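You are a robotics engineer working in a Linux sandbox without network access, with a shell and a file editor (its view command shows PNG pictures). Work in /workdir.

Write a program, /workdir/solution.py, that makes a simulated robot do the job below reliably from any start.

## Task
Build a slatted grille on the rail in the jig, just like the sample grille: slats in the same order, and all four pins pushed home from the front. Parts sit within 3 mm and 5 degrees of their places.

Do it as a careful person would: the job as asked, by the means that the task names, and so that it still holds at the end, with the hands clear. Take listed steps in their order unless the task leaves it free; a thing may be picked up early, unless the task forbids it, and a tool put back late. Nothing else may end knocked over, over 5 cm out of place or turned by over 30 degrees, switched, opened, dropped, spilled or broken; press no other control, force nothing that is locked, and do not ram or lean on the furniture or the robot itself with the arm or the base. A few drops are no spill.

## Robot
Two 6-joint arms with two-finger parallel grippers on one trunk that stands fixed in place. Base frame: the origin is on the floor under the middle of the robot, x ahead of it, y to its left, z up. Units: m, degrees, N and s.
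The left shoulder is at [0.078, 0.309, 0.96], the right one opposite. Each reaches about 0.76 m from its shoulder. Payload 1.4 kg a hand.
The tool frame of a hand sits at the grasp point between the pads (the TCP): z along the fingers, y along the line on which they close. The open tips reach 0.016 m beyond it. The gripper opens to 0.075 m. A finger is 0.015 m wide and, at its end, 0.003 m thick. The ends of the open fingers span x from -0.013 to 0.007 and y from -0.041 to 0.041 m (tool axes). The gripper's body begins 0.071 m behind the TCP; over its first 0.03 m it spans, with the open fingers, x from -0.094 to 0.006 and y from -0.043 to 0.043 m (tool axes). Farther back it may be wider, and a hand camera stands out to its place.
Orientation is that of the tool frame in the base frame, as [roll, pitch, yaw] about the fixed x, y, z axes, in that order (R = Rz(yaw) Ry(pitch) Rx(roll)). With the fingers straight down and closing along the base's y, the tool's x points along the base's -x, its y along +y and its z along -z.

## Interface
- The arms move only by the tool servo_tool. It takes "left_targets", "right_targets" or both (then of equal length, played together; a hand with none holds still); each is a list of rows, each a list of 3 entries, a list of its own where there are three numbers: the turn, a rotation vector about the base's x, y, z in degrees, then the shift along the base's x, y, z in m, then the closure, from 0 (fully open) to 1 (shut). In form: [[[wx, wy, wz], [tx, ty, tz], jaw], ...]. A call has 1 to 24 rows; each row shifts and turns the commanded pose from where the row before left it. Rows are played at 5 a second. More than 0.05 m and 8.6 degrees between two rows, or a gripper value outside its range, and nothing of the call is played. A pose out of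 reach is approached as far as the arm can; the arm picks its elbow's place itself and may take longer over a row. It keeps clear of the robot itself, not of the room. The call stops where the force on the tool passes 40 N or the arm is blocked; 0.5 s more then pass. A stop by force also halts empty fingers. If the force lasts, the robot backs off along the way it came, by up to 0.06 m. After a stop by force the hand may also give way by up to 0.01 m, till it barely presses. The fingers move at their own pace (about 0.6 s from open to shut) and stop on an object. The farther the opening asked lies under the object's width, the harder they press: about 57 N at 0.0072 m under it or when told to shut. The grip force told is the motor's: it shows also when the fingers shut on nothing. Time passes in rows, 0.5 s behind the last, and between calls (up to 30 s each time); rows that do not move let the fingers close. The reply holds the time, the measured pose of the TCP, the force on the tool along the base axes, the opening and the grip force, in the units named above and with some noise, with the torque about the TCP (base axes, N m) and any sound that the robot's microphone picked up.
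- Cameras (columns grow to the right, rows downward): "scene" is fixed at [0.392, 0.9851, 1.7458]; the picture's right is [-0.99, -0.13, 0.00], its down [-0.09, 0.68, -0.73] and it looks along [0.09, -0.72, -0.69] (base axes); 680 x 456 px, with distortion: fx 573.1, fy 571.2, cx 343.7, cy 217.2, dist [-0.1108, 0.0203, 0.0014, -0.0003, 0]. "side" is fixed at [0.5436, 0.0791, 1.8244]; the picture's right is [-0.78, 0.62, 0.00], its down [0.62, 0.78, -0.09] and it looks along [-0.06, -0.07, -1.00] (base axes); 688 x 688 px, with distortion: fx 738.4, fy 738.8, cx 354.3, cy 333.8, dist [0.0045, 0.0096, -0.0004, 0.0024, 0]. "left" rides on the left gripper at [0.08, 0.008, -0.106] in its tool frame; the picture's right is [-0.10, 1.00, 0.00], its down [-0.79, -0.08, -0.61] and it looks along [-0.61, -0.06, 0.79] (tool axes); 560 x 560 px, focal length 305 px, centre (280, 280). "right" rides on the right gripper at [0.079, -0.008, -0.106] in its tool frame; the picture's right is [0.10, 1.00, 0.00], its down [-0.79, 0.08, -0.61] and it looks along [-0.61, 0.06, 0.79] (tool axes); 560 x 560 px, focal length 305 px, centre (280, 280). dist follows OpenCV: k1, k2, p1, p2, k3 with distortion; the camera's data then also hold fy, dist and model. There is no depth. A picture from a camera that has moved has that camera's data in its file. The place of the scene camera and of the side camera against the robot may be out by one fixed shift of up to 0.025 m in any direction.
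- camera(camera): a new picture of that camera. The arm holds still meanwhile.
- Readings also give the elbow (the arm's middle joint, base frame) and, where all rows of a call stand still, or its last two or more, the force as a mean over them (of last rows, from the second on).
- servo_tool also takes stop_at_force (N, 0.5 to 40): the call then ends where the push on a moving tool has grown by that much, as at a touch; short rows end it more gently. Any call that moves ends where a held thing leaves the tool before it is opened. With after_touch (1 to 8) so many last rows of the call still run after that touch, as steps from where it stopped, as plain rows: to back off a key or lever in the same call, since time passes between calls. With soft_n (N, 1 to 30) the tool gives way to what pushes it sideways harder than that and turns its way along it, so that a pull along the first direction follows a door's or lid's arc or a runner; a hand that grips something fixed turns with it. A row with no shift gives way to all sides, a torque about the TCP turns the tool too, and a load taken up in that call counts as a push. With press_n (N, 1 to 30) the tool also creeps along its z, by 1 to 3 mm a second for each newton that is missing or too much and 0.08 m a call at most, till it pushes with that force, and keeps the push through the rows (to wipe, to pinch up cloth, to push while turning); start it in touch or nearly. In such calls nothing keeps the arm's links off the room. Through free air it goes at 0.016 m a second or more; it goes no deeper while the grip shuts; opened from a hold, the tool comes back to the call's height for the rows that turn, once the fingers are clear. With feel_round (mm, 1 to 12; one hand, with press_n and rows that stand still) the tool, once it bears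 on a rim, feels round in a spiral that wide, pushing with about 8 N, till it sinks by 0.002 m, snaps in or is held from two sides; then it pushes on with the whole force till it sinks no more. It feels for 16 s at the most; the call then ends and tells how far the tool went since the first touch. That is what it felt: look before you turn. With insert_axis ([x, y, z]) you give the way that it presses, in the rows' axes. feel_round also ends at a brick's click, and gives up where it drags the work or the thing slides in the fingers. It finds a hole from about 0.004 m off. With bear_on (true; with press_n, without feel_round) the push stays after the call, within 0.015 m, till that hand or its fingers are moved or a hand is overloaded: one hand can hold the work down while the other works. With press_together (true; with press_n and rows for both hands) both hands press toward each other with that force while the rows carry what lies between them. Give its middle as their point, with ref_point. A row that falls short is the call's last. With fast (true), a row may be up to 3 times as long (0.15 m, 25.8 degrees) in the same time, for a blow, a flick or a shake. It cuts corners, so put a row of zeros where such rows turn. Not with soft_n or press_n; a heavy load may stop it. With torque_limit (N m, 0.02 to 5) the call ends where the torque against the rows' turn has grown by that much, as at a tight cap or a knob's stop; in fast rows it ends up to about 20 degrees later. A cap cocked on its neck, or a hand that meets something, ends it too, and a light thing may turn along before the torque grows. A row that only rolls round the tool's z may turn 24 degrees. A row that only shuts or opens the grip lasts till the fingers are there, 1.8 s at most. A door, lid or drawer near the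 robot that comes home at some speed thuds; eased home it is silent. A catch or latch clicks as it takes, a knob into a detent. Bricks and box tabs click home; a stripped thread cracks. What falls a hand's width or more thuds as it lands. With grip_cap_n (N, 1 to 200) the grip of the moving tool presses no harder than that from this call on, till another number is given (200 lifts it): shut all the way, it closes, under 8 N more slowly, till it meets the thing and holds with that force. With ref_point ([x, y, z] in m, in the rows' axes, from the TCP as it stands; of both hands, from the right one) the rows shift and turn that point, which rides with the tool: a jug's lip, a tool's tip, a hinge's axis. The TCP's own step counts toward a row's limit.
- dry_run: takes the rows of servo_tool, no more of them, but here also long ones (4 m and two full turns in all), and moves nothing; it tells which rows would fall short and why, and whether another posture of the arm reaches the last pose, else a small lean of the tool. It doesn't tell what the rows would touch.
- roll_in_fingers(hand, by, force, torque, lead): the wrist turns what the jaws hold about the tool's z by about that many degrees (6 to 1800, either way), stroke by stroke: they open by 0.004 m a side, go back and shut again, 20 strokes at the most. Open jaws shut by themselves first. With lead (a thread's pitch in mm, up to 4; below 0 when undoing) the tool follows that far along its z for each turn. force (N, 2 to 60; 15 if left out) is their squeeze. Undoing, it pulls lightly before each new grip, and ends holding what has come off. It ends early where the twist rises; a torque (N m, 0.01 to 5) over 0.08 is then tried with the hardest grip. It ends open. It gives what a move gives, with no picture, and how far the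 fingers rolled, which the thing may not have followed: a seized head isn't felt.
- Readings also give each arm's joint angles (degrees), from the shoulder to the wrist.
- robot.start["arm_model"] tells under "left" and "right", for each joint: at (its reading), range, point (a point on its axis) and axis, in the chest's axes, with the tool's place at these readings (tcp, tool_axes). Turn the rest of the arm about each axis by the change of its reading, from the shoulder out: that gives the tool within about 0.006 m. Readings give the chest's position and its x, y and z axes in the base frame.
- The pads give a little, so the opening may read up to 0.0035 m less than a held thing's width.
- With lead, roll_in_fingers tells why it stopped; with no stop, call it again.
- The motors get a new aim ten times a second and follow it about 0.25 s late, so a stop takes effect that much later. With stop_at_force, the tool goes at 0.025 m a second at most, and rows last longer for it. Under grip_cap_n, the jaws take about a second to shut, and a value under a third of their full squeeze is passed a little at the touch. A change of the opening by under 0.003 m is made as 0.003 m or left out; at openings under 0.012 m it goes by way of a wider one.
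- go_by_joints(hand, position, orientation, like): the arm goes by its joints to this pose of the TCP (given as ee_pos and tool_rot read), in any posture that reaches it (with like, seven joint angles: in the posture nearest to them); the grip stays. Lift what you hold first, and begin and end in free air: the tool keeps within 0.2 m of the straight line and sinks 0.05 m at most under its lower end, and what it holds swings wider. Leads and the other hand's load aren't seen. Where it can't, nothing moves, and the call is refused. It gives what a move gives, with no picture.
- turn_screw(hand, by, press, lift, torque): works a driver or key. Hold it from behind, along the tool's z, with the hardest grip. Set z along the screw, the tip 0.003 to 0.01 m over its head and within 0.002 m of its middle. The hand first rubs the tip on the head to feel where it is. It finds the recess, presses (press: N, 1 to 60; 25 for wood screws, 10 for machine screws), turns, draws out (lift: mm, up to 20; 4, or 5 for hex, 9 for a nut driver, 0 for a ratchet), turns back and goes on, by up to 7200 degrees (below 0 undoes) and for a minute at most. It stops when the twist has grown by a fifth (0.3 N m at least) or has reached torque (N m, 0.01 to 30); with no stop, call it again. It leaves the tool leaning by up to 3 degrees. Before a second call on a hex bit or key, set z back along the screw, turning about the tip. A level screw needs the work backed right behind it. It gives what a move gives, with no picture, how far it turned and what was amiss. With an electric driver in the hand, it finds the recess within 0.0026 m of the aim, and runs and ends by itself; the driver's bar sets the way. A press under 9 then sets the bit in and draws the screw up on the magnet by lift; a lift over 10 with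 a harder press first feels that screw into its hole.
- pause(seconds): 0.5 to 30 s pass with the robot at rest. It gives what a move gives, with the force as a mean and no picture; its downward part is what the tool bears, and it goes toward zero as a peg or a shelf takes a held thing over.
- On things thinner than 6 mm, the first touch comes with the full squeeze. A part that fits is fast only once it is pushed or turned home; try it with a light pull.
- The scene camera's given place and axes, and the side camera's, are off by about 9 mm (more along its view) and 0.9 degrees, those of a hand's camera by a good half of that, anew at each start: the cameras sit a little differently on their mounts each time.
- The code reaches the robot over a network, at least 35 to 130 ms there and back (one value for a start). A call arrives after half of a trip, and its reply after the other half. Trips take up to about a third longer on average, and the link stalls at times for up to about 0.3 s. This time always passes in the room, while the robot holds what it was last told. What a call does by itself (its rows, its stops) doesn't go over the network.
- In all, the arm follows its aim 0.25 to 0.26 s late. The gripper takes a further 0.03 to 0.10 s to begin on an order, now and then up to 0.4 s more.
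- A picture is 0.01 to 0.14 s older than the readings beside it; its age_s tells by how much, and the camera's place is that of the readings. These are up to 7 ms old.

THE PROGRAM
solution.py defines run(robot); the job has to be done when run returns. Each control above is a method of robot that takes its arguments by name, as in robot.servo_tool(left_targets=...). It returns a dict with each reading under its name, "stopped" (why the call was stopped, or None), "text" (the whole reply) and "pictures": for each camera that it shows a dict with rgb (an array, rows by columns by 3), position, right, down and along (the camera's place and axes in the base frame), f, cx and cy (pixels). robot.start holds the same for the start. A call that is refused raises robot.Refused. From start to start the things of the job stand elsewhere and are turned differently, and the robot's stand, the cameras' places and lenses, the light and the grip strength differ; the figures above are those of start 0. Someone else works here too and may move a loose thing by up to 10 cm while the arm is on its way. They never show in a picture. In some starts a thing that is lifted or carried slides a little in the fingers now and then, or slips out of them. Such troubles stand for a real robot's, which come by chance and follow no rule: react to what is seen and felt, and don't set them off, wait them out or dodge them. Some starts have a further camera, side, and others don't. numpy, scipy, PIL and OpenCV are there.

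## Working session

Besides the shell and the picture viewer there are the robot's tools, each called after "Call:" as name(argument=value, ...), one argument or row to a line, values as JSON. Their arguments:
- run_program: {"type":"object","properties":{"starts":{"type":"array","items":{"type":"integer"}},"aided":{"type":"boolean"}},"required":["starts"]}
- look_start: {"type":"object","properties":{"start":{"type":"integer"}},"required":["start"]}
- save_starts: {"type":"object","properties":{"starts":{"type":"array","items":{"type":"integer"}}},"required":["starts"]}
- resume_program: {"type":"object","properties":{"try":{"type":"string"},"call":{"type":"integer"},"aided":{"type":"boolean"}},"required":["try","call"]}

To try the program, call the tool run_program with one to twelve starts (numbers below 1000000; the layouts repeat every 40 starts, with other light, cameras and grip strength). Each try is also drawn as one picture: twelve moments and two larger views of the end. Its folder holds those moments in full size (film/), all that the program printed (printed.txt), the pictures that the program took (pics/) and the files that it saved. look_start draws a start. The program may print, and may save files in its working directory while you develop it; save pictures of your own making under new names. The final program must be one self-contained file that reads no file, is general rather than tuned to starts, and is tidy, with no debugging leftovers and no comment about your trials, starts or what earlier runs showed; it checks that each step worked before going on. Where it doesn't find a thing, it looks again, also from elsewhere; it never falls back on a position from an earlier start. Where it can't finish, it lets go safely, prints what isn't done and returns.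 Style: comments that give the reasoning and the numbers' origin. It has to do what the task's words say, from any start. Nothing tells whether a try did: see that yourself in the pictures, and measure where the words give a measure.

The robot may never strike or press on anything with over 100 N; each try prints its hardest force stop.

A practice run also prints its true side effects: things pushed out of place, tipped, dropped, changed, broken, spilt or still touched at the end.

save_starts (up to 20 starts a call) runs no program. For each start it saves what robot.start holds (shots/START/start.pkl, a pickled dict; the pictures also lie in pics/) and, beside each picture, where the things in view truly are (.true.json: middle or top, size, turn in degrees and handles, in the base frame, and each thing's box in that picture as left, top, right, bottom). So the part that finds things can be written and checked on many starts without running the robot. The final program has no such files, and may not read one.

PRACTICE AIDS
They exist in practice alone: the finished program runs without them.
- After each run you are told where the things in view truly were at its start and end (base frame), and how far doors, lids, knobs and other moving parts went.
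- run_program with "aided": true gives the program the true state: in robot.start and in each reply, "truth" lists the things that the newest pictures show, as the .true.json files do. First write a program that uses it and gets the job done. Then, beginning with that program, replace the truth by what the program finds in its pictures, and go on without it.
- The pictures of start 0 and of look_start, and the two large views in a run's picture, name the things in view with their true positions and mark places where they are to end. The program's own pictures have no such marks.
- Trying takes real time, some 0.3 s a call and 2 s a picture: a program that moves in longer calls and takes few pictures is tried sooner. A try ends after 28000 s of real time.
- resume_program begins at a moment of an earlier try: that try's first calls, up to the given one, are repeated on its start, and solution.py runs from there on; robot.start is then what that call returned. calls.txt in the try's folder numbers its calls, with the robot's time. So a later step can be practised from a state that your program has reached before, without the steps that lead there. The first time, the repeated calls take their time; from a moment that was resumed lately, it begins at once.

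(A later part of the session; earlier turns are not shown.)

```bash
cd /workdir && cat src/40_vision.py src/50_belief.py
```

```text
# ----------------------------------------------------------------------------
# Pictures: where a shape's edges should be, and where the picture has them
# ----------------------------------------------------------------------------

def ramp(value, zero, one):
    return np.clip((value - zero) / (one - zero), 0, 1)


class Pinhole:
    f, centre = 1.0, np.zeros(2)

    def project(self, points):
        return points[..., :2] / np.maximum(points[..., 2:], 1e-4) * self.f + self.centre

    def rays(self, pixels):
        return np.c_[(pixels - self.centre) / self.f, np.ones(len(pixels))]


class Picture(Pinhole):
    """A hand camera's picture, with how well each pixel suits each material."""

    def __init__(self, data):
        self.f = data["f"]
        self.centre = np.array([data["cx"], data["cy"]]) - 0.5  # pixel centres at whole numbers
        raw = np.asarray(data["rgb"], np.float32)
        self.size = np.array(raw.shape[1::-1])
        self.rgb = cv2.GaussianBlur(raw, (0, 0), 0.6)
        self.soft = cv2.GaussianBlur(raw, (0, 0), 1.0)
        self.suits = self.classify(self.soft)

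    @staticmethod
    def classify(rgb):
        """Ratios of the channels hardly change with the light. In the plane of log(R/G) and
        log(G/B), beech and walnut lie at about 35 degrees and the fixtures' pine at 65."""
        light = rgb.max(-1)
        some = rgb[::6, ::6].reshape(-1, 3) + 4
        tint = some / some[:, 1:2]
        greys = tint[np.argsort(np.ptp(tint, axis=1))[:len(tint) // 2]]  # hand, bench and floor
        rgb = rgb / np.median(greys, 0)
        r, g, b = np.moveaxis(np.log(rgb + 4), -1, 0)
        hue = np.degrees(np.arctan2(g - b, r - g))
        chroma = np.hypot(g - b, r - g)
        # Bright faces go pale, and at last white.
        wood = np.max([ramp(chroma, 0.18, 0.33), ramp(rgb[..., 0] - rgb[..., 2], 22, 42),
                       ramp(light, 225, 250) * ramp(r - b, 0.02, 0.1)], 0)
        red = wood * ramp(hue, 0, 15) * ramp(hue, 56, 46)
        around = cv2.medianBlur(light.astype(np.uint8), 51) + 1.0
        suits = np.ones((8,) + hue.shape, np.float32)
        suits[BEECH] = np.maximum(red, wood * ramp(light, 245, 254)) * ramp(light, 25, 60)
        suits[PINE] = wood * ramp(hue, 44, 54) * ramp(hue, 105, 90)
        suits[WHITE] = ramp(chroma, 0.3, 0.17) * ramp(rgb[..., 0] - rgb[..., 2], 42, 22) \
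            * (ramp(light, 45, 90) + ramp(light / around, 1.05, 1.35)) / 2
        suits[WALNUT] = ramp(r - b, 0.08, 0.3) * ramp(hue, 60, 48) * ramp(light, 240, 170)
        suits[BLUE] = ramp(b - r, 0.0, 0.25)
        suits[ROBOT] = ramp(chroma, 0.45, 0.25)
        return suits

    def holds(self, pixels, margin=0):
        return np.all((pixels >= margin) & (pixels <= self.size - 1 - margin), axis=-1)

    def suit(self, material, pixels):
        u, v = np.moveaxis(np.clip(np.rint(pixels), 0, self.size - 1).astype(int), -1, 0)
        return self.suits[material, v, u]


def cast(picture, scene, pixels):
    """Depth, material, face normal and number of the nearest shape behind each pixel.
    The scene is a list of (shape, pose in the camera's frame)."""
    rays = picture.rays(pixels)
    depth = np.full(len(rays), np.inf)
    material, owner = np.zeros(len(rays), int), np.full(len(rays), -1)
    normal = np.zeros((len(rays), 3))
    u, v = pixels.T

    def within(points, among):
        if points[:, 2].max() < 0.01:
            return among[:0]
        if points[:, 2].min() < 0.01:
            return among
        seen = picture.project(points)
        (u0, v0), (u1, v1) = seen.min(0), seen.max(0)
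        return among[(u[among] >= u0) & (u[among] <= u1) & (v[among] >= v0) & (v[among] <= v1)]

    for number, (shape, T) in enumerate(scene):
        near = within(at(T, shape.corners), np.arange(len(rays)))
        for solid in shape.solids if len(near) else ():
            i = within(at(T, solid.corners), near)
            if not len(i):
                continue
            faces = solid.planes[:, :3] @ T[:3, :3].T
            slope = rays[i] @ faces.T
            reach = (faces @ T[:3, 3] - solid.planes[:, 3]) / np.where(slope == 0, 1e-12, slope)
            enter = np.where(slope < 0, reach, -np.inf)
            face, first = enter.argmax(1), enter.max(1)
            hit = (first < np.where(slope >= 0, reach, np.inf).min(1)) & (first > 0) & (first < depth[i])
            i = i[hit]
            depth[i], normal[i] = first[hit], faces[face[hit]]
            material[i], owner[i] = solid.material, number
    return depth, material, normal, owner


class Edges:
    """Samples along those edges of a scene that the camera should see."""

    SPACING = 4.0  # px between samples, about the width of the strip that each one averages
    PEAKS = 4      # colour steps kept for each sample

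    def __init__(self, picture, scene, wanted):
        self.picture = picture
        parts = [self.sample(number, *scene[number]) for number in wanted]
        (self.owner, self.index, self.line, self.local, place, self.pixel, self.across, lines,
         inward) = map(np.concatenate, zip(*parts))
        own, inner = lines[:, 13].astype(int), lines[:, 14].astype(int)
        offsets = (0, -1.5, 1.5, -4, 4)
        depth, stuff, normal, _ = (a.reshape((5, -1) + a.shape[1:]) for a in cast(
            picture, scene, np.vstack([self.pixel + k * self.across for k in offsets])))
        open_view = depth[0] > place[:, 2] - 2 * MM
        beside_robot = ((stuff == ROBOT) & (depth < place[:, 2])).any(0) & (own != ROBOT)
        self.sides = stuff[1:3].T.copy()
        patch = inner >= 0
        self.sides[patch] = np.where(inward[:, None], np.c_[own, inner], np.c_[inner, own])[patch]
        self.crease = self.sides[:, 0] == self.sides[:, 1]
        flush = self.crease & (np.sum(normal[1] * normal[2], 1) > 0.8)
        self.keep(open_view & ~flush & ~beside_robot & (self.sides == own[:, None]).any(1))

    def keep(self, mask):
        for name, value in vars(self).items():
            if isinstance(value, np.ndarray):
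                setattr(self, name, value[mask])

    def sample(self, number, shape, T):
        picture, eye = self.picture, inv(T)[:3, 3]
        place = at(T, shape.points)
        i = np.flatnonzero((place[:, 2] > 0.03) & picture.holds(picture.project(place), 3))
        lines = shape.lines[shape.line_of[i]]
        way = unit(lines[:, 3:6] - lines[:, :3])
        along = picture.project(place[i] + way @ T[:3, :3].T * shape.STEP) - picture.project(place[i])
        stride = np.clip(np.rint(self.SPACING / (np.linalg.norm(along, axis=1) + 1e-6)), 1, 999)
        sight = unit(eye - shape.points[i])
        face1, face2 = np.sum(sight * lines[:, 6:9], 1), np.sum(sight * lines[:, 9:12], 1)
        facing = np.where(lines[:, 14] >= 0, face1 > 0.3, np.maximum(face1, face2) > 0)
        use = facing & (shape.rank[i] % stride == 0)
        i, lines, way, along, sight, face1, face2 = (
            a[use] for a in (i, lines, way, along, sight, face1, face2))
        # A rounded edge shows a little inside the sharp corner: as an outline where the line
        # of sight grazes the rounding, as a crease at the rounding's middle.
        corner = lines[:, 6:9] + lines[:, 9:12]
        graze = unit(np.cross(sight, way))
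        graze *= np.sign(np.sum(graze * corner, 1))[:, None]
        outline = (np.minimum(face1, face2) < 0)[:, None]
        local = shape.points[i] + lines[:, 12:13] * (np.where(outline, graze, unit(corner)) - corner)
        place = at(T, local)
        pixel = picture.project(place)
        across = unit(along[:, ::-1] * (1, -1))
        inward = np.sum((picture.project(at(T, local + MM * lines[:, 9:12])) - pixel) * across, 1) > 0
        return (np.full(len(i), number), i, number * 1000 + shape.line_of[i], local, place, pixel,
                across, lines, inward)

    def search(self, reach):
        """Finds the colour steps within reach (px) across each sample. Sets their distances
        from the sample and how much each looks like the edge that is looked for (0 to 1)."""
        picture = self.picture
        reach = np.broadcast_to(reach, len(self.pixel))
        half = int(np.ceil(reach.max(initial=1))) + 3
        steps = np.arange(-half, half + 0.1, 0.5)
        spots = self.pixel[:, None] + steps[:, None] * self.across[:, None]
        if not len(spots):
            self.found = self.merit = np.zeros((0, self.PEAKS))
            return self
        along = (self.across[:, ::-1] * (1, -1))[:, None]
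        strip = np.mean([cv2.remap(picture.rgb, (spots + k * along).astype(np.float32), None,
                                   cv2.INTER_LINEAR, borderMode=cv2.BORDER_REPLICATE)
                         for k in (-1.2, 0, 1.2)], 0)
        change = np.linalg.norm(np.roll(strip, -2, 1) - np.roll(strip, 2, 1), axis=2)
        before, after = np.roll(change, 1, 1), np.roll(change, -1, 1)
        contrast = change / (np.linalg.norm(strip, axis=2) + 40)
        suit = (0.2 + 0.8 * picture.suit(self.sides[:, :1], np.roll(spots, 4, 1))) \
            * (0.2 + 0.8 * picture.suit(self.sides[:, 1:], np.roll(spots, -4, 1)))
        peak = (change > before) & (change >= after) & (np.abs(steps) <= reach[:, None])
        merit = peak * picture.holds(spots, 2) * suit * np.sqrt(ramp(contrast, 0.035, 0.3))
        best = np.argsort(-merit, 1)[:, :self.PEAKS]
        middle = steps + 0.25 * (after - before) / np.maximum(2 * change - before - after, 1e-6)
        self.found, self.merit = (np.take_along_axis(a, best, 1) for a in (middle, merit))
        return self

    def moved(self, scene):
        """How far each sample has moved across its edge with the scene's present poses (px),
        and the derivative of that by a twist of the camera."""
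        place = np.empty_like(self.local)
        for number in np.unique(self.owner):
            mine = self.owner == number
            place[mine] = at(scene[number][1], self.local[mine])
        offset = np.sum((self.picture.project(place) - self.pixel) * self.across, 1)
        depth = np.maximum(place[:, 2:], 0.01)
        pull = np.c_[self.across, -np.sum(self.across * place[:, :2] / depth, 1)] * self.picture.f / depth
        return offset, -np.c_[pull, np.cross(place, pull)]

    def match(self, offset, spread):
        """Each sample's distance to its likeliest colour step, and the trust in that pairing."""
        gap = self.found - offset[:, None]
        odds = self.merit * np.exp(-0.5 * (gap / np.reshape(spread, (-1, 1))) ** 2)
        best = odds.argmax(1)[:, None]
        gap, top = (np.take_along_axis(a, best, 1)[:, 0] for a in (gap, odds))
        return gap, top / (odds.sum(1) + 0.15)


# ----------------------------------------------------------------------------
# One Kalman filter holds the arms' errors and the poses of all things
# ----------------------------------------------------------------------------

class Belief:
    """The joint covariance of the states of its members, arms and bodies."""

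    def __init__(self):
        self.members, self.cov = [], np.zeros((0, 0))

    def add(self, member, size):
        self.members.append(member)
        self.cov = np.pad(self.cov, (0, size))
        return np.arange(len(self.cov) - size, len(self.cov))

    def loosen(self, index, cov, keep=1.0):
        """Keeps that share of the old error, and adds a new one."""
        self.cov[index] *= keep
        self.cov[:, index] *= keep
        self.cov[np.ix_(index, index)] += cov


def doubt(mm, degrees, axes=None):
    """A pose's covariance in its own axes, from spreads along and about the given axes."""
    cov = np.diag(np.r_[np.ones(3) * mm * MM, np.ones(3) * degrees * DEG] ** 2)
    return cov if axes is None else adjoint(axes) @ cov @ adjoint(axes).T


def level(T):
    """The bench's axes, in the frame T."""
    return pose(rotation=T[:3, :3].T)


class Body:
    """A thing. Its state is its pose on what carries it: a fixture, a hand or the bench."""

    def __init__(self, kind, belief):
        self.kind, self.shape, self.belief = kind, kind.shape, belief
        self.index = belief.add(self, 6)
        self.state, self.parent, self.home = np.eye(4), None, None
        self.known = self.built = False

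    def put(self, T, cov, parent=None):
        self.state = inv(parent.place()) @ T if parent else T
        self.parent, self.known = parent, True
        self.belief.loosen(self.index, cov, keep=0)
        return self

    def loosen(self, cov):
        self.belief.loosen(self.index, cov)

    def rename(self, same):
        """Turns the body's frame in a way that leaves its shape as it is."""
        self.state = self.state @ same
        cov, turn = self.belief.cov, adjoint(inv(same))
        cov[self.index] = turn @ cov[self.index]
        cov[:, self.index] = cov[:, self.index] @ turn.T

    def place(self):
        return self.parent.place() @ self.state if self.parent else self.state

    def derivative(self, size):
        full = np.zeros((6, size))
        full[:, self.index] = np.eye(6)
        return full + adjoint(inv(self.state)) @ self.parent.derivative(size) if self.parent else full

    corrected = staticmethod(nudged)


class Finger:
    """Seen by the hand's own camera, the fingers tell how that sits on its mount."""

    def __init__(self, arm, side):
        self.arm, self.shape, self.way = arm, FINGERS[side], Y * side / 2

    def on_tool(self):
        return pose(self.way * (self.arm.width + self.arm.state[-1, -1]))

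    def place(self):
        return self.arm.place() @ self.on_tool()

    def derivative(self, size):
        full = adjoint(inv(self.on_tool())) @ self.arm.derivative(size)
        full[:3, self.arm.index[-1, -1]] = self.way
        return full


class Shot(Picture):
    """A picture with its camera's pose, which follows the arm's state until it is frozen."""

    def __init__(self, data, arm):
        super().__init__(data)
        self.arm, self.frozen = arm, None
        self.scenery = []  # what hides things, in the camera's frame

    def place(self):
        return self.arm.place() @ self.arm.lens() if self.frozen is None else self.frozen

    def derivative(self, size):
        if self.frozen is not None:
            return np.zeros((6, size))
        full = adjoint(inv(self.arm.lens())) @ self.arm.derivative(size)
        full[:, self.arm.index[Arm.MOUNT]] = np.eye(6)
        full[:3, self.arm.index[Arm.JITTER, :3]] = np.eye(3)
        return full

    def scene(self, things):
        back = inv(self.place())
        return [(thing.shape, back @ thing.place()) for thing in things] + self.scenery

    def links(self, things, size):
        """For each thing, the camera's twist against it by each unknown."""
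        camera = self.derivative(size)
        return [camera - adjoint(T) @ thing.derivative(size) for thing, (_, T) in zip(things, self.scene(things))]


class Fit:
    """Moves a belief's members until the edges of the given things lie on those in the shots.
    Pairings are loose at first and tighten to a pixel. Then either keep() or undo()."""

    ROUNDS = ((12, 9, 7, 5), (4, 3, 2.2), (1.6, 1.2, 1, 1))  # px
    NOISE = 0.8  # px, the scatter of single samples

    def __init__(self, belief, shots, things, guesses=(), rounds=ROUNDS):
        self.belief, self.things = belief, things
        self.prior = [member.state for member in belief.members]
        self.size = len(belief.cov)
        self.change, self.information = np.zeros(self.size), np.zeros_like(belief.cov)
        for _ in range(3 if guesses else 0):
            self.start_from(shots[0], guesses)
        widest = np.inf
        for spreads in rounds:
            if widest > spreads[-1] or spreads is rounds[-1]:
                edges = [self.sample(shot, spreads[0]) for shot in shots]
                widest = max(found.spread.max(initial=1) for found in edges)
                for spread in spreads:
                    if spread <= max(widest, spreads[-1]):
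                        self.step(shots, edges, spread)
        self.judge(shots, edges)

    def solve(self, terms):
        """Terms are (link, information, pull) of the camera's twist against a thing."""
        self.information = sum(link.T @ weight @ link for link, weight, _ in terms)
        pull = sum(link.T @ pull for link, _, pull in terms) + self.information @ self.change
        cov = self.belief.cov
        self.apply(cov @ np.linalg.solve(np.eye(self.size) + self.information @ cov, pull))

    def apply(self, change):
        self.change = change
        for member, state in zip(self.belief.members, self.prior):
            member.state = member.corrected(state, change[member.index])

    def start_from(self, shot, guesses):
        """Guesses are rough poses of things in the camera's frame; they only set the start."""
        terms = []
        for thing, link, (_, T) in zip(self.things, shot.links(self.things, self.size), shot.scene(self.things)):
            if thing in guesses:
                weight = np.linalg.inv(doubt(2, 1, T))
                terms.append((link, weight, -weight @ adjoint(T) @ twist_between(T, guesses[thing])))
        self.solve(terms)

    def sample(self, shot, most):
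        scene = shot.scene(self.things)
        edges = Edges(shot, scene, range(len(self.things)))
        slope = edges.moved(scene)[1]
        cov = np.array([link @ self.belief.cov @ link.T for link in shot.links(self.things, self.size)])
        edges.spread = np.sqrt(1 + np.einsum("ni,nij,nj->n", slope, cov[edges.owner], slope))
        # The samples of one edge share its errors, so a long edge counts as a few samples only.
        _, line, count = np.unique(edges.line, return_inverse=True, return_counts=True)
        edges.share = 1 / (1 + count[line] / 4)
        return edges.search(2.5 * np.minimum(edges.spread, most) + 1)

    def step(self, shots, all_edges, most):
        terms = []
        for shot, edges in zip(shots, all_edges):
            spread = np.minimum(edges.spread, most)
            offset, slope = edges.moved(shot.scene(self.things))
            gap, trust = edges.match(offset, spread)
            weighted = slope.T * trust * edges.share / (self.NOISE * spread) ** 2
            for number, link in enumerate(shot.links(self.things, self.size)):
                mine = edges.owner == number
                terms.append((link, weighted[:, mine] @ slope[mine], weighted[:, mine] @ gap[mine]))
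        self.solve(terms)

    def judge(self, shots, all_edges):
        """Sets how much of each thing's edges was in view, and the share of that which was found,
        also for its two ends and its middle apart. Creases between faces of one colour often
        don't show, so they count less."""
        seen, found = np.zeros((2, len(self.things), 3))
        half = np.array([np.abs(thing.shape.solids[0].corners[:, 1]).max() for thing in self.things])
        for shot, edges in zip(shots, all_edges):
            offset = edges.moved(shot.scene(self.things))[0]
            trust = edges.match(offset, 1.0)[1]
            weight = np.sqrt(edges.share) * np.where(edges.crease, 0.3, 1)
            zone = edges.owner, np.digitize(edges.local[:, 1] / half[edges.owner], (-0.93, 0.93))
            np.add.at(seen, zone, weight)
            np.add.at(found, zone, weight * ramp(trust, 0.2, 0.55))
            shot.debug = (edges, offset, None, trust)  #DBG
        self.seen = dict(zip(self.things, seen.sum(1)))
        self.agreement = dict(zip(self.things, found.sum(1) / (seen.sum(1) + 1e-9)))
        self.weakest = dict(zip(self.things, (found / (seen + 0.5)).min(1)))

    def overall(self, things):
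        return sum(self.agreement[thing] * self.seen[thing] for thing in things) \
            / (sum(self.seen[thing] for thing in things) + 1e-9)

    def keep(self):
        cov = self.belief.cov
        cov = np.linalg.solve(np.eye(self.size) + cov @ self.information, cov)
        self.belief.cov = (cov + cov.T) / 2

    def undo(self):
        self.apply(np.zeros(self.size))


def polish(shots, kind, T, cov):
    """Fits one thing alone to frozen shots. Gives its pose, its agreement (marked down where
    little of it is in view), and the agreement of its weakest end."""
    body = Body(kind, Belief()).put(T, cov)
    fit = Fit(body.belief, shots, [body], rounds=((7, 5, 4), (3, 2.5, 2), (1.6, 1.2, 1)))
    return body.place(), fit.agreement[body] * fit.seen[body] / (fit.seen[body] + 1.5), fit.weakest[body]
```

```bash
cd /workdir && cat src/70_cell.py src/75_survey.py
```

```text
# ----------------------------------------------------------------------------
# The robot at its bench: moving and looking
# ----------------------------------------------------------------------------

class Trouble(Exception):
    """A step didn't work as it should have."""


class Stuck(Trouble):
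    """A trouble that trying again won't mend."""


class Cell:
    """The two arms and what they know of the things on the bench."""

    ROWS = 24                # a call's limit
    ROW = (0.04, 8 * DEG)    # a little under a row's limits
    SHAKE = np.array([1, 1, -1, 1, -1, 1])  # the joints' shares in a shake
    AJAR = 6 * MM            # nearly shut, the fingers hide least
    EMPTY = 2.5 * MM         # a slat, the thinnest part, reads about 5 mm
    ROOM = 7 * DEG           # kept from the joints' ends, for corrections

    def __init__(self, robot):
        self.robot, self.belief = robot, Belief()
        self.random = np.random.default_rng(0)
        self.arms = [Arm(name, robot.start, self.belief) for name in ("left", "right")]
        self.fixtures = [Body(kind, self.belief) for kind in (JIG, SAMPLE, RACK, RACK, BLOCK)]
        self.jig, self.sample, *self.racks, self.block = self.fixtures
        slats = [SLATS[material] for material, count in SLAT_COUNT.items() for _ in range(count)]
        self.parts = [Body(kind, self.belief) for kind in [STILE, STILE, RAIL] + slats + [PIN] * 4]
        # The plate that carries the arms, and until the bench is surveyed, all that may stand on it.
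        self.plate = Shape().bulk((-300, 130), 520, (0, 880), ROBOT).done()
        self.unknown = Shape().bulk((420, 1200), 900, (0, 1050), ANY).bulk((0, 420), 900, (0, 950), ANY).done()
        self.front = 0.0

    def other(self, arm):
        return self.arms[arm is self.arms[0]]

    def bodies(self):
        return [body for body in self.fixtures + self.parts if body.known]

    def space(self, arm, alone=False, without=()):
        """What the arm must not touch; alone leaves out the other arm and what that holds."""
        other = self.other(arm)
        scene = [(body.shape, body.place()) for body in self.bodies()
                 if body is not arm.held and body not in without and not (alone and body is other.held)]
        scene += [(self.plate, np.eye(4)), (self.unknown, np.eye(4))]
        return Space(scene + ([] if alone else other.shapes(other.q, other.width)))

    # --- moving

    def lose(self, part):
        for arm in self.arms:
            if arm.held is part:
                arm.held = None
        part.put(part.place(), doubt(0, 0)).known = part.built = False
        raise Trouble(f"the {part.kind.name} is not where it was")

    def play(self, arm, postures):
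        """Plays one row for each posture. Tells whether all were played without a stop."""
        commands = [arm.command]
        for q in np.clip(postures, arm.low + DEG, arm.high - DEG):
            twist = twist_between(commands[-1], arm.as_read(q)).reshape(2, 3)
            count = int((np.linalg.norm(twist, axis=1) / self.ROW).max() / 1.05) + 1
            commands += list(between(commands[-1], arm.as_read(q), np.arange(1, count + 1) / count))
        rows = [[(rotvec(b[:3, :3] @ a[:3, :3].T) / DEG).tolist(), (b - a)[:3, 3].tolist(),
                 1 - float(arm.opening / FULL_OPENING)] for a, b in zip(commands, commands[1:])]
        for first in range(0, len(rows), self.ROWS):
            reply = self.robot.servo_tool(**{arm.name + "_targets": rows[first:first + self.ROWS]})
            arm.command = commands[min(first + self.ROWS, len(rows))]
            for each in self.arms:
                each.take(reply)
            log_move(reply, arm, len(rows[first:first + self.ROWS]))  #DBG
            if reply["stopped"]:
                arm.command = arm.read_pose(reply)  # a stop sets the command to the reading
                arm.droop = arm.lean = np.zeros(6)
            for each in self.arms:
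                if each.held and each.width < self.EMPTY:
                    self.lose(each.held)
            if reply["stopped"]:
                return False
        return True

    def paced(self, arm, path, pace=1.0):
        """Postures along a path, from the commanded one on, each a row's length from the last."""
        path = [arm.angles(arm.command), *path]
        fine = np.vstack([np.linspace(a, b, int(stride(a, b) / (5 * MM)) + 2) for a, b in zip(path, path[1:])])
        tools = [arm.as_read(q) for q in fine]
        steps = np.array([twist_between(a, b) for a, b in zip(tools, tools[1:])]).reshape(-1, 2, 3)
        rows = np.r_[0, np.cumsum((np.linalg.norm(steps, axis=2) / self.ROW).max(1))] / pace
        # Shorter rows at both ends, so that the arm starts and stops gently.
        speeds = np.r_[0.5, np.ones(max(0, math.ceil(rows[-1] - 1.25))), 0.5, 0.25]
        marks = np.cumsum(speeds) / speeds.sum() * rows[-1]
        return list(np.transpose([np.interp(marks, rows, angles) for angles in fine.T]))

    def travel(self, arm, goal, ask=True):
        """Takes the arm to a posture, round all that is known; the other arm may be asked to make way."""
        ask = ask and not self.other(arm).held
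        for attempt in range(1 + ask):
            space = self.space(arm)
            free = arm.clearance(space, goal, 3 * MM) > min(
                2 * MM, arm.clearance(self.space(arm, alone=True), goal, 3 * MM) - MM)
            path = Route(arm, space, arm.q, goal, self.front, self.random).find() if free else None
            if path:
                arm.droop = arm.lean = np.zeros(6)
                played, read = self.play(arm, self.paced(arm, path[1:])), arm.as_read(arm.q)
                if not played or apart(read, arm.command) > 0.025:
                    arm.command = read
                    raise Trouble(f"the {arm.name} arm was stopped on its way")
                # Rows are relative, so one that falls short shifts all later commands; an empty
                # hand at rest shows by how much.
                arm.command = between(arm.command, read, [0 if arm.held else 0.3])[0]
                return
            if attempt < ask:
                self.park(self.other(arm))
        checkpoint(self, ("noway", arm.name, goal.round(4).tolist()))  #DBG
        raise Trouble(f"no free way for the {arm.name} arm")

    def park(self, arm):
        if stride(arm.q, arm.parked) > 0.03:
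            self.travel(arm, arm.parked, ask=False)

    def make_way(self, arm, postures, width=None):
        """Parks the other arm if it is near any of these postures."""
        other = self.other(arm)
        space = Space(other.shapes(other.q, other.width))
        if any(space.clearance(arm.shapes(q, FULL_OPENING), 0.03, bench=0) < 0.03 for q in postures):
            self.park(other)

    def slide(self, arm, tools, shake=0.0, leans=None):
        """Plays true poses of the tool, one a row, each with a lean; without, the last lean fades.
        A joint sticks until its command is some 0.3 degrees off; shaking the commands (degrees,
        for each row) lets it creep to their mean."""
        postures, rows = arm.solve(np.array(tools)), np.arange(len(tools))
        if arm.room(postures).min() < DEG:
            raise Trouble(f"out of the {arm.name} arm's reach")
        swing = np.multiply(shake, DEG) * (-1) ** rows
        swing[-1] = 0
        if leans is None:
            leans = np.outer(ramp(rows + 1, min(len(rows), 6), 0), arm.lean)
        arm.lean = leans[-1]
        return self.play(arm, postures - arm.droop + leans + np.outer(swing, self.SHAKE))

    def glide(self, arm, tool, step=8 * MM, shake=0.0):
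        """Takes the tool straight to a pose, by a step a row."""
        start = arm.aim()
        count = math.ceil(apart(start, tool) / step + 0.01)
        return self.slide(arm, between(start, tool, np.arange(1, count + 1) / count), shake)

    def settle(self, arm, tool, shake=0.8):
        """Glides to a pose and stays there while a shake dies away. The droop that shows then is
        taken up in another round."""
        for _ in range(3):
            start = arm.aim()
            count = math.ceil(apart(start, tool) / (6 * MM) + 0.01)
            tools = between(start, tool, np.minimum(np.arange(1, count + 9) / count, 1))
            self.slide(arm, tools, np.r_[np.zeros(count), np.linspace(shake, 0.1, 8)])
            log("  settle", (arm.place() - tool)[:3, 3].round(4) / MM)  #DBG
            off = apart(arm.place(), tool)
            if off < 2 * MM:
                break
            arm.droop = arm.droop + min(0.8, 6 * MM / off) * (arm.q - arm.solve(tool))

    def reach(self, arm, tool):
        """Puts the open hand round a part."""
        start = arm.aim()
        self.settle(arm, tool, 0.55)
        if norm((arm.place() - tool)[:3, 3]) > 5 * MM:
            self.glide(arm, start)
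            raise Trouble(f"the {arm.name} hand met something")

    def grip(self, arm, opening):
        arm.opening = min(opening, FULL_OPENING)
        self.play(arm, [arm.angles(arm.command)])

    # --- looking

    def shoot(self, arm):
        data = self.robot.camera(camera=arm.name)["pictures"][arm.name]
        arm.moved_to(camera_pose(data) @ inv(arm.mount))
        shot, other = Shot(data, arm), self.other(arm)
        back = inv(shot.place())
        robot = arm.shapes(arm.q, arm.width)[:3] + other.shapes(other.q, other.width)
        shot.robot = [(shape, back @ T) for shape, T in robot]
        shot.raw = data["rgb"]  #DBG
        return self.freeze(shot)

    def freeze(self, shot, without=()):
        """Fixes the shot's camera, and lets all that is known hide what is looked for in it."""
        shot.frozen = shot.place()
        shot.scenery = shot.robot
        shot.scenery = shot.scene([body for body in self.bodies() if body not in without])
        return shot

    def learn(self, shot, guesses=()):
        """Updates the belief from a new shot. Things that aren't where they should be are left
        out, and shot.agreement tells which those are."""
        shot.frozen, shot.agreement, shot.seen = None, {}, {}
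        things, amiss = [Finger(shot.arm, side) for side in (1, -1)] + self.bodies(), []
        if not shot.arm.sighted:
            self.sight_fingers(shot, things[:2])
        guesses = self.get_bearings(shot, things, dict(guesses))
        while things:
            shot.scenery = shot.robot[2:]
            shot.scenery = shot.scene(amiss)
            fit = Fit(self.belief, [shot], things, {key: guesses[key] for key in guesses if key in things})
            shot.agreement.update(fit.agreement)
            shot.seen.update(fit.seen)
            wrong = [thing for thing in things if fit.seen[thing] > 0 and fit.agreement[thing] < 0.4]
            if not wrong:
                fit.keep()
                break
            fit.undo()
            amiss += wrong
            things = [thing for thing in things if thing not in wrong]
        log_shot(self, shot, fit)  #DBG
        return self.freeze(shot)

    def sight_fingers(self, shot, fingers):
        """A camera may sit a centimetre off its place, too far for one fit; so several start
        from places round it."""
        arm, usual = shot.arm, shot.arm.state
        shot.scenery = []

        def agreement(shift):
            arm.state = usual.copy()
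            arm.state[Arm.MOUNT, :3] += np.multiply(shift, MM)
            fit = Fit(self.belief, [shot], fingers)
            fit.undo()
            return min(fit.agreement.values()) - 0.003 * norm(shift)

        arm.sighted = agreement(max(itertools.product((0, -6, 6), (0, -6, 6), (0, -9, 9)), key=agreement)) > 0.8
        if not arm.sighted:
            arm.state = usual

    def get_bearings(self, shot, things, guesses):
        """In a posture unlike the earlier ones, the arm may be too far out for a fit, and farther
        than the belief allows. Then errors are drawn from a widened belief, and fits start from those
        that suit the fixtures' outlines best. Gives the guesses that the best fit started from."""
        def agreement(start):
            fit = Fit(self.belief, [shot], things, start)
            fit.undo()
            return fit.overall(things[2:])

        shot.scenery, cov = shot.robot[2:], self.belief.cov.copy()
        plain, starts = agreement(guesses), [guesses]
        if plain > 0.88:
            return guesses
        self.belief.loosen(shot.arm.index[Arm.WANDER], np.diag(Arm.SURPRISE ** 2))
        marks = [body for body in self.fixtures if body.known and body not in guesses]
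        if marks and plain < 0.8:
            errors = self.random.multivariate_normal(np.zeros(len(cov)), 1.5 * self.belief.cov, 3000)
            tries = {}
            for body, link, (_, T) in zip(marks, shot.links(marks, len(cov)), shot.scene(marks)):
                tries[body] = poses(-errors @ link[:3].T, -errors @ link[3:].T) @ T
            scan = Scan([shot])
            scores = sum(scan.outlined(body.kind.rough, shot.place() @ tries[body], 8 * MM) for body in marks)
            starts += [{body: tries[body][i] for body in marks} | guesses for i in np.argsort(-scores)[:4]]
        scores = [agreement(start) for start in starts]
        if max(scores) > plain + 0.04:
            log("  SURPRISE", round(plain, 2), np.round(scores, 2))  #DBG
            return starts[np.argmax(scores)]
        self.belief.cov = cov
        return guesses

    def look(self, arm):
        return self.learn(self.shoot(arm))

    def viewpoints(self, arm, points, distance, toward, leeway):
        """Postures from which the camera has the points in its picture, with their costs: for
        straying from the distance and from the direction toward the camera, and for the way there."""
        count = 12000
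        turns = Rotation.random(count, self.random).as_rotvec()
        # The half of the picture that the fingers leave free, in focal lengths.
        aim = unit(np.c_[self.random.uniform((-0.55, -0.65), (0.55, 0.0), (count, 2)), np.ones(count)])
        far = self.random.uniform(0, 1, count) ** 2
        cameras = poses(points.mean(0), turns)
        sight = np.einsum("hij,hj->hi", cameras[:, :3, :3], aim)
        cameras[:, :3, 3] -= sight * (distance * (1 + far))[:, None]
        cost = (np.arccos(np.clip(-sight @ unit(toward), -1, 1)) / (leeway * DEG)) ** 2 + 4 * far
        cameras, cost = cameras[cost < 12], cost[cost < 12]
        q = arm.solve(cameras @ inv(arm.lens()))
        seen = carried(np.linalg.inv(cameras), points)
        good = (arm.room(q) > 1.5 * self.ROOM) & np.all(np.abs(seen[..., :2]) < 0.85 * seen[..., 2:], (1, 2))
        return zip((cost + 1.5 * stride(q, arm.q))[good], itertools.repeat(arm), q[good])

    def view(self, points, distance, toward=Z, leeway=30, arms=None, of=(), busy=()):
        """Brings a free hand's camera to where it has a clear view of the points, which belong
        to the bodies named in of, and is clear of the other arm's busy postures. Gives that arm."""
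        points = np.reshape(points, (-1, 3))
        arms = arms or [arm for arm in self.arms if not arm.held]
        options = [option for arm in arms for option in self.viewpoints(arm, points, distance, toward, leeway)]
        spaces = {arm: self.space(arm) for arm in arms}
        taken = Space([shape for q in busy for shape in self.other(arms[0]).shapes(q, FULL_OPENING)])
        scene = [(body.shape, body.place()) for body in self.bodies() if body not in of]
        best = (np.inf, None, None)
        for cost, arm, q in sorted(options, key=lambda option: option[0]):
            if cost < best[0] and arm.clearance(spaces[arm], q, Route.MARGIN) >= Route.MARGIN \
                    and taken.clearance(arm.shapes(q, self.AJAR), 0.04, bench=0) >= 0.04:
                other, back = self.other(arm), inv(arm.place(q) @ arm.lens())
                shapes = scene + arm.shapes(q, self.AJAR)[:3] + other.shapes(other.q, other.width)
                seen = at(back, points)
                depth = cast(Pinhole(), [(shape, back @ T) for shape, T in shapes], Pinhole().project(seen))[0]
                hidden = np.mean(depth < seen[:, 2] - 5 * MM)
                best = min(best, (cost + 12 * hidden, arm, q), key=lambda option: option[0])
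        _, arm, q = best
        if arm is None:
            raise Trouble("no place to look from")
        log("view", arm.name, "cost", round(best[0], 1))  #DBG
        arm.opening = self.AJAR
        self.travel(arm, q)
        return arm


# ----------------------------------------------------------------------------
# Finding the fixtures and the parts, and reading the sample
# ----------------------------------------------------------------------------

def square(middle, half):
    """Nine points over a square of the bench."""
    return [(*(np.array(step) * half + middle), BENCH) for step in itertools.product((-1, 0, 1), repeat=2)]


class Survey(Cell):
    WITHIN_REACH = ((0.15, -0.6), (0.95, 0.6))

    def find_fixtures(self):
        """Both hands look over the bench from high up, which also calibrates them."""
        # Squares of the bench (x, y toward the hand's side) and how slantwise each is seen;
        # the slanting views are for the tall sample.
        views = [(0.5, 0.05, 0.3), (0.45, 0.27, 0.2), (0.8, 0.25, 1.1), (0.58, 0.25, 0.35), (0.55, -0.05, 0.5),
                 (0.38, 0.35, 0.1), (0.7, 0.1, 0.9), (0.36, 0.1, 0.1), (0.55, 0.42, 0.3), (0.85, -0.1, 1.3)]
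        for body in self.fixtures:
            body.known = False
        for arm in self.arms:
            arm.forget()
            self.look(arm)
        sightings = dict.fromkeys(self.fixtures + self.arms, 0)
        for (x, y, slant), arm in itertools.product(views, self.arms):
            self.view(square((x, y * arm.side), 0.17), 0.44 * np.hypot(1, slant), (-slant, 0, 1), 12,
                      [arm], self.fixtures)
            shot = self.shoot(arm)
            self.learn(shot, self.spot_fixtures(shot))
            agreements = {body: shot.agreement[body] for body in self.bodies() if shot.seen[body] > 6}
            if min(agreements.values(), default=1) < 0.5:
                raise Trouble("the pictures of the bench contradict each other")
            for body, agreement in agreements.items():
                sightings[body] += agreement > 0.7
            sightings[arm] += agreements.get(self.jig, 0) > 0.7
            if min(sightings.values()) >= 2:
                return self.fence_in()
        raise Trouble("the jig, the racks, the pin block and the sample were not all found")

    def spot_fixtures(self, shot):
        """Looks for the fixtures that are still missing. Gives their poses in the camera's frame."""
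        self.freeze(shot, without=self.fixtures)
        guesses = {}
        for kind in filter(self.missing, (JIG, RACK, BLOCK, SAMPLE)):
            scan = Scan([shot])
            rough = scan.on_bench(kind, self.WITHIN_REACH, 5) if kind is SAMPLE else scan.by_screws(kind, 5)
            fits = [polish([shot], kind, T, doubt(12, 3)) for score, T in rough if score > 0.3]
            for T, agreement, _ in sorted(fits, key=lambda fit: -fit[1]):
                if self.missing(kind) and agreement > 0.8 and scan.shown(kind.rough, T) > 0.7 \
                        and abs(T[2, 3] - BENCH) < 0.05 \
                        and all(norm((body.place() - T)[:3, 3]) > 0.09 for body in self.bodies()):
                    T = max(T @ kind.same, key=lambda same: same[0, 0])
                    flat = pose([*T[:2, 3], BENCH], rot(Z * np.arctan2(T[1, 0], T[0, 0])))
                    body = self.missing(kind)[0].put(flat, doubt((60, 60, 0), (0, 0, 10)))
                    log("spot", kind.name, round(agreement, 2), T[:3, 3].round(2))  #DBG
                    guesses[body] = inv(shot.place()) @ T
                    shot.scenery.append((kind.shape, guesses[body]))
        return guesses

    def fence_in(self):
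        """The job's own patch of the bench is that round its fixtures. Beside and behind it
        other things may stand, so the arms stay high there."""
        corners = np.vstack([at(body.place(), body.shape.corners) for body in self.fixtures])[:, :2]
        self.patch = corners.min(0) - (0.05, 0.07), corners.max(0) + (0.05, 0.07)
        self.front = corners[:, 0].min()
        (near, right), (far, left) = np.divide(self.patch, MM)
        top = BENCH / MM
        self.unknown = Shape().bulk((far, far + 300), 1000, (0, 1600), ANY)
        for edge, way in ((left, 1), (right, -1)):
            self.unknown.bulk((near, far), (edge, edge + way * 150), (0, top + 90), ANY)
            self.unknown.bulk((near, far), (edge + way * 150, edge + way * 600), (0, top + 280), ANY)
        self.unknown.done()

    def read_sample(self):
        """The order of the slats, once two clear views agree on it."""
        face = np.array(list(itertools.product([-9], (-90, 0, 90), (RAIL_TOP, 170, 260)))) * MM
        readings = []
        for side in (0.3, -0.3, 0, 0.5, -0.5):
            T = self.sample.place()
            arm = self.view(at(T, face), 0.3, T[:3, :3] @ (-1, side, 0.4), 15, of=[self.sample])
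            order, contrast = read_slats(self.look(arm), self.sample.place())
            log("sample", order, contrast)  #DBG
            if contrast > 0.1:
                if order in readings:
                    return order
                readings.append(order)
        raise Trouble("the sample's slats can't be told apart")

    def missing(self, kind):
        return [body for body in self.fixtures + self.parts if body.kind is kind and not body.known]

    def find_parts(self):
        kinds = list(dict.fromkeys(part.kind for part in self.parts))
        for fixture in self.racks + [self.block]:
            points = at(fixture.place(), fixture.shape.solids[0].corners * (0.9, 1.2, 2))
            shots = [self.look(self.view(points, 0.24, way, 15, of=[fixture]))
                     for way in ((-0.7, 0.35, 1), (-0.5, -0.35, 1))]
            if fixture in self.racks:
                fixture.shape = BARE_RACK
            self.spot_seated(shots, kinds, [fixture])
        self.search(kinds, self.jig.place()[:2, 3] - (0.12, 0))

    def find_again(self, part):
        self.search([part.kind], np.clip(part.place()[:2, 3], self.patch[0] + 0.1, self.patch[1] - 0.1))
        if not part.known:
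            raise Trouble(f"a {part.kind.name} is nowhere to be seen")

    def search(self, kinds, near):
        """Goes over the bench square by square, from near a point outward, till no part of these
        kinds is missing. Two views of each square tell a thing's height, and so a slat from a stile."""
        low, high = self.patch
        middles = [low + (high - low) * (x, y) for x in (0.25, 0.72) for y in (0.2, 0.5, 0.8)]
        middles = [near] + sorted(middles, key=lambda middle: norm(middle - near))
        pairs = ((-0.6, 0.4, 1), (-0.3, -0.4, 1)), ((0.1, 0.2, 1), (-0.9, -0.1, 1))
        for ways, middle in itertools.product(pairs, middles):
            if any(map(self.missing, kinds)):
                shots = [self.look(self.view(square(middle, 0.12), 0.3, way, 18, of=self.bodies())) for way in ways]
                self.spot_seated(shots, kinds, self.fixtures)
                self.spot_loose(shots, kinds, np.clip([middle - 0.25, middle + 0.25], low - 0.05, high + 0.05))

    def seats(self, kind):
        """Where a fixture holds this kind of part: the fixture, the pose and its play."""
        if kind is PIN:
            return [(self.block, pose(np.array([0, y, 21]) * MM), doubt((0.5, 0.5, 1), (2, 2, 0))) for y in SOCKETS]
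        if kind in SLATS.values():
            height = kind.rests[1][2, 3] + 8 * MM
            return [(rack, pose((x * MM, 0, height)), doubt((0.7, 8, 0.3), (0.2, 4, 0.4)))
                    for rack in self.racks for x in SLOTS]
        return []

    def spot_seated(self, shots, kinds, fixtures):
        scan = Scan([self.freeze(shot) for shot in shots])
        options = []
        for kind in filter(self.missing, kinds):
            for fixture, seat, play in self.seats(kind):
                slides = np.outer(np.linspace(-3, 3, 17) * np.sqrt(play[1, 1]), Y)
                T = fixture.place() @ seat @ poses(slides, np.zeros(3))
                rough = scan.outlined(kind.shape, T, 3 * MM) - np.abs(slides[:, 1])
                if fixture in fixtures and rough.max() > 0.2 and self.vacant(kind, T[8], fixture):
                    options += [(kind, T[i], play, fixture) for i in {8, rough.argmax()}]
        self.accept(scan, options, 0.45)

    def spot_loose(self, shots, kinds, area):
        scan = Scan([self.freeze(shot) for shot in shots])
        options = []
        for kind in filter(self.missing, kinds):
            for rough, T in scan.on_bench(kind, area, 4):
                for T in (T, T @ UPSIDE_DOWN)[:1 + (kind in (STILE, RAIL))] if rough > 0.35 else ():
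                    options.append((kind, T, doubt((4, 4, 0.4), (0.4, 0.4, 3), level(T)), None))
        self.accept(scan, options, 0.7)

    def vacant(self, kind, T, parent):
        others = [body for body in self.bodies() if body is not parent]
        gap = Space([(body.shape, body.place()) for body in others]).clearance([(kind.shape, T)], 0, bench=0)
        return gap > -1.5 * MM and not any(
            solid.distance(np.zeros((1, 3)), inv(body.place()) @ T) < MM
            for body in others for solid in body.shape.solids)

    def accept(self, scan, options, enough):
        """Takes the options that fit best, as long as their places are vacant."""
        fitted = []
        for kind, T, play, parent in options:
            T, agreement, weakest = polish(scan.shots, kind, T, play)
            material = kind.shape.solids[0].material
            score = agreement if kind is PIN else (agreement + weakest) / 2
            shade = scan.shade(kind, T)
            score -= 0.3 * {BEECH: ramp(shade, -0.3, -0.8), WALNUT: ramp(shade, -0.6, 0), WHITE: 0}[material]
            fitted.append((score, kind, T, play, parent))
            if score > enough - .15: log("  opt", kind.name, np.round([score, agreement, weakest, shade], 2), T[:3, 3].round(3))  #DBG
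        for score, kind, T, play, parent in sorted(fitted, key=lambda entry: -entry[0]):
            if score > enough and self.missing(kind) and self.vacant(kind, T, parent):
                log("part", kind.name, round(score, 2), T[:3, 3].round(3))  #DBG
                self.missing(kind)[0].put(T, play, parent)
```

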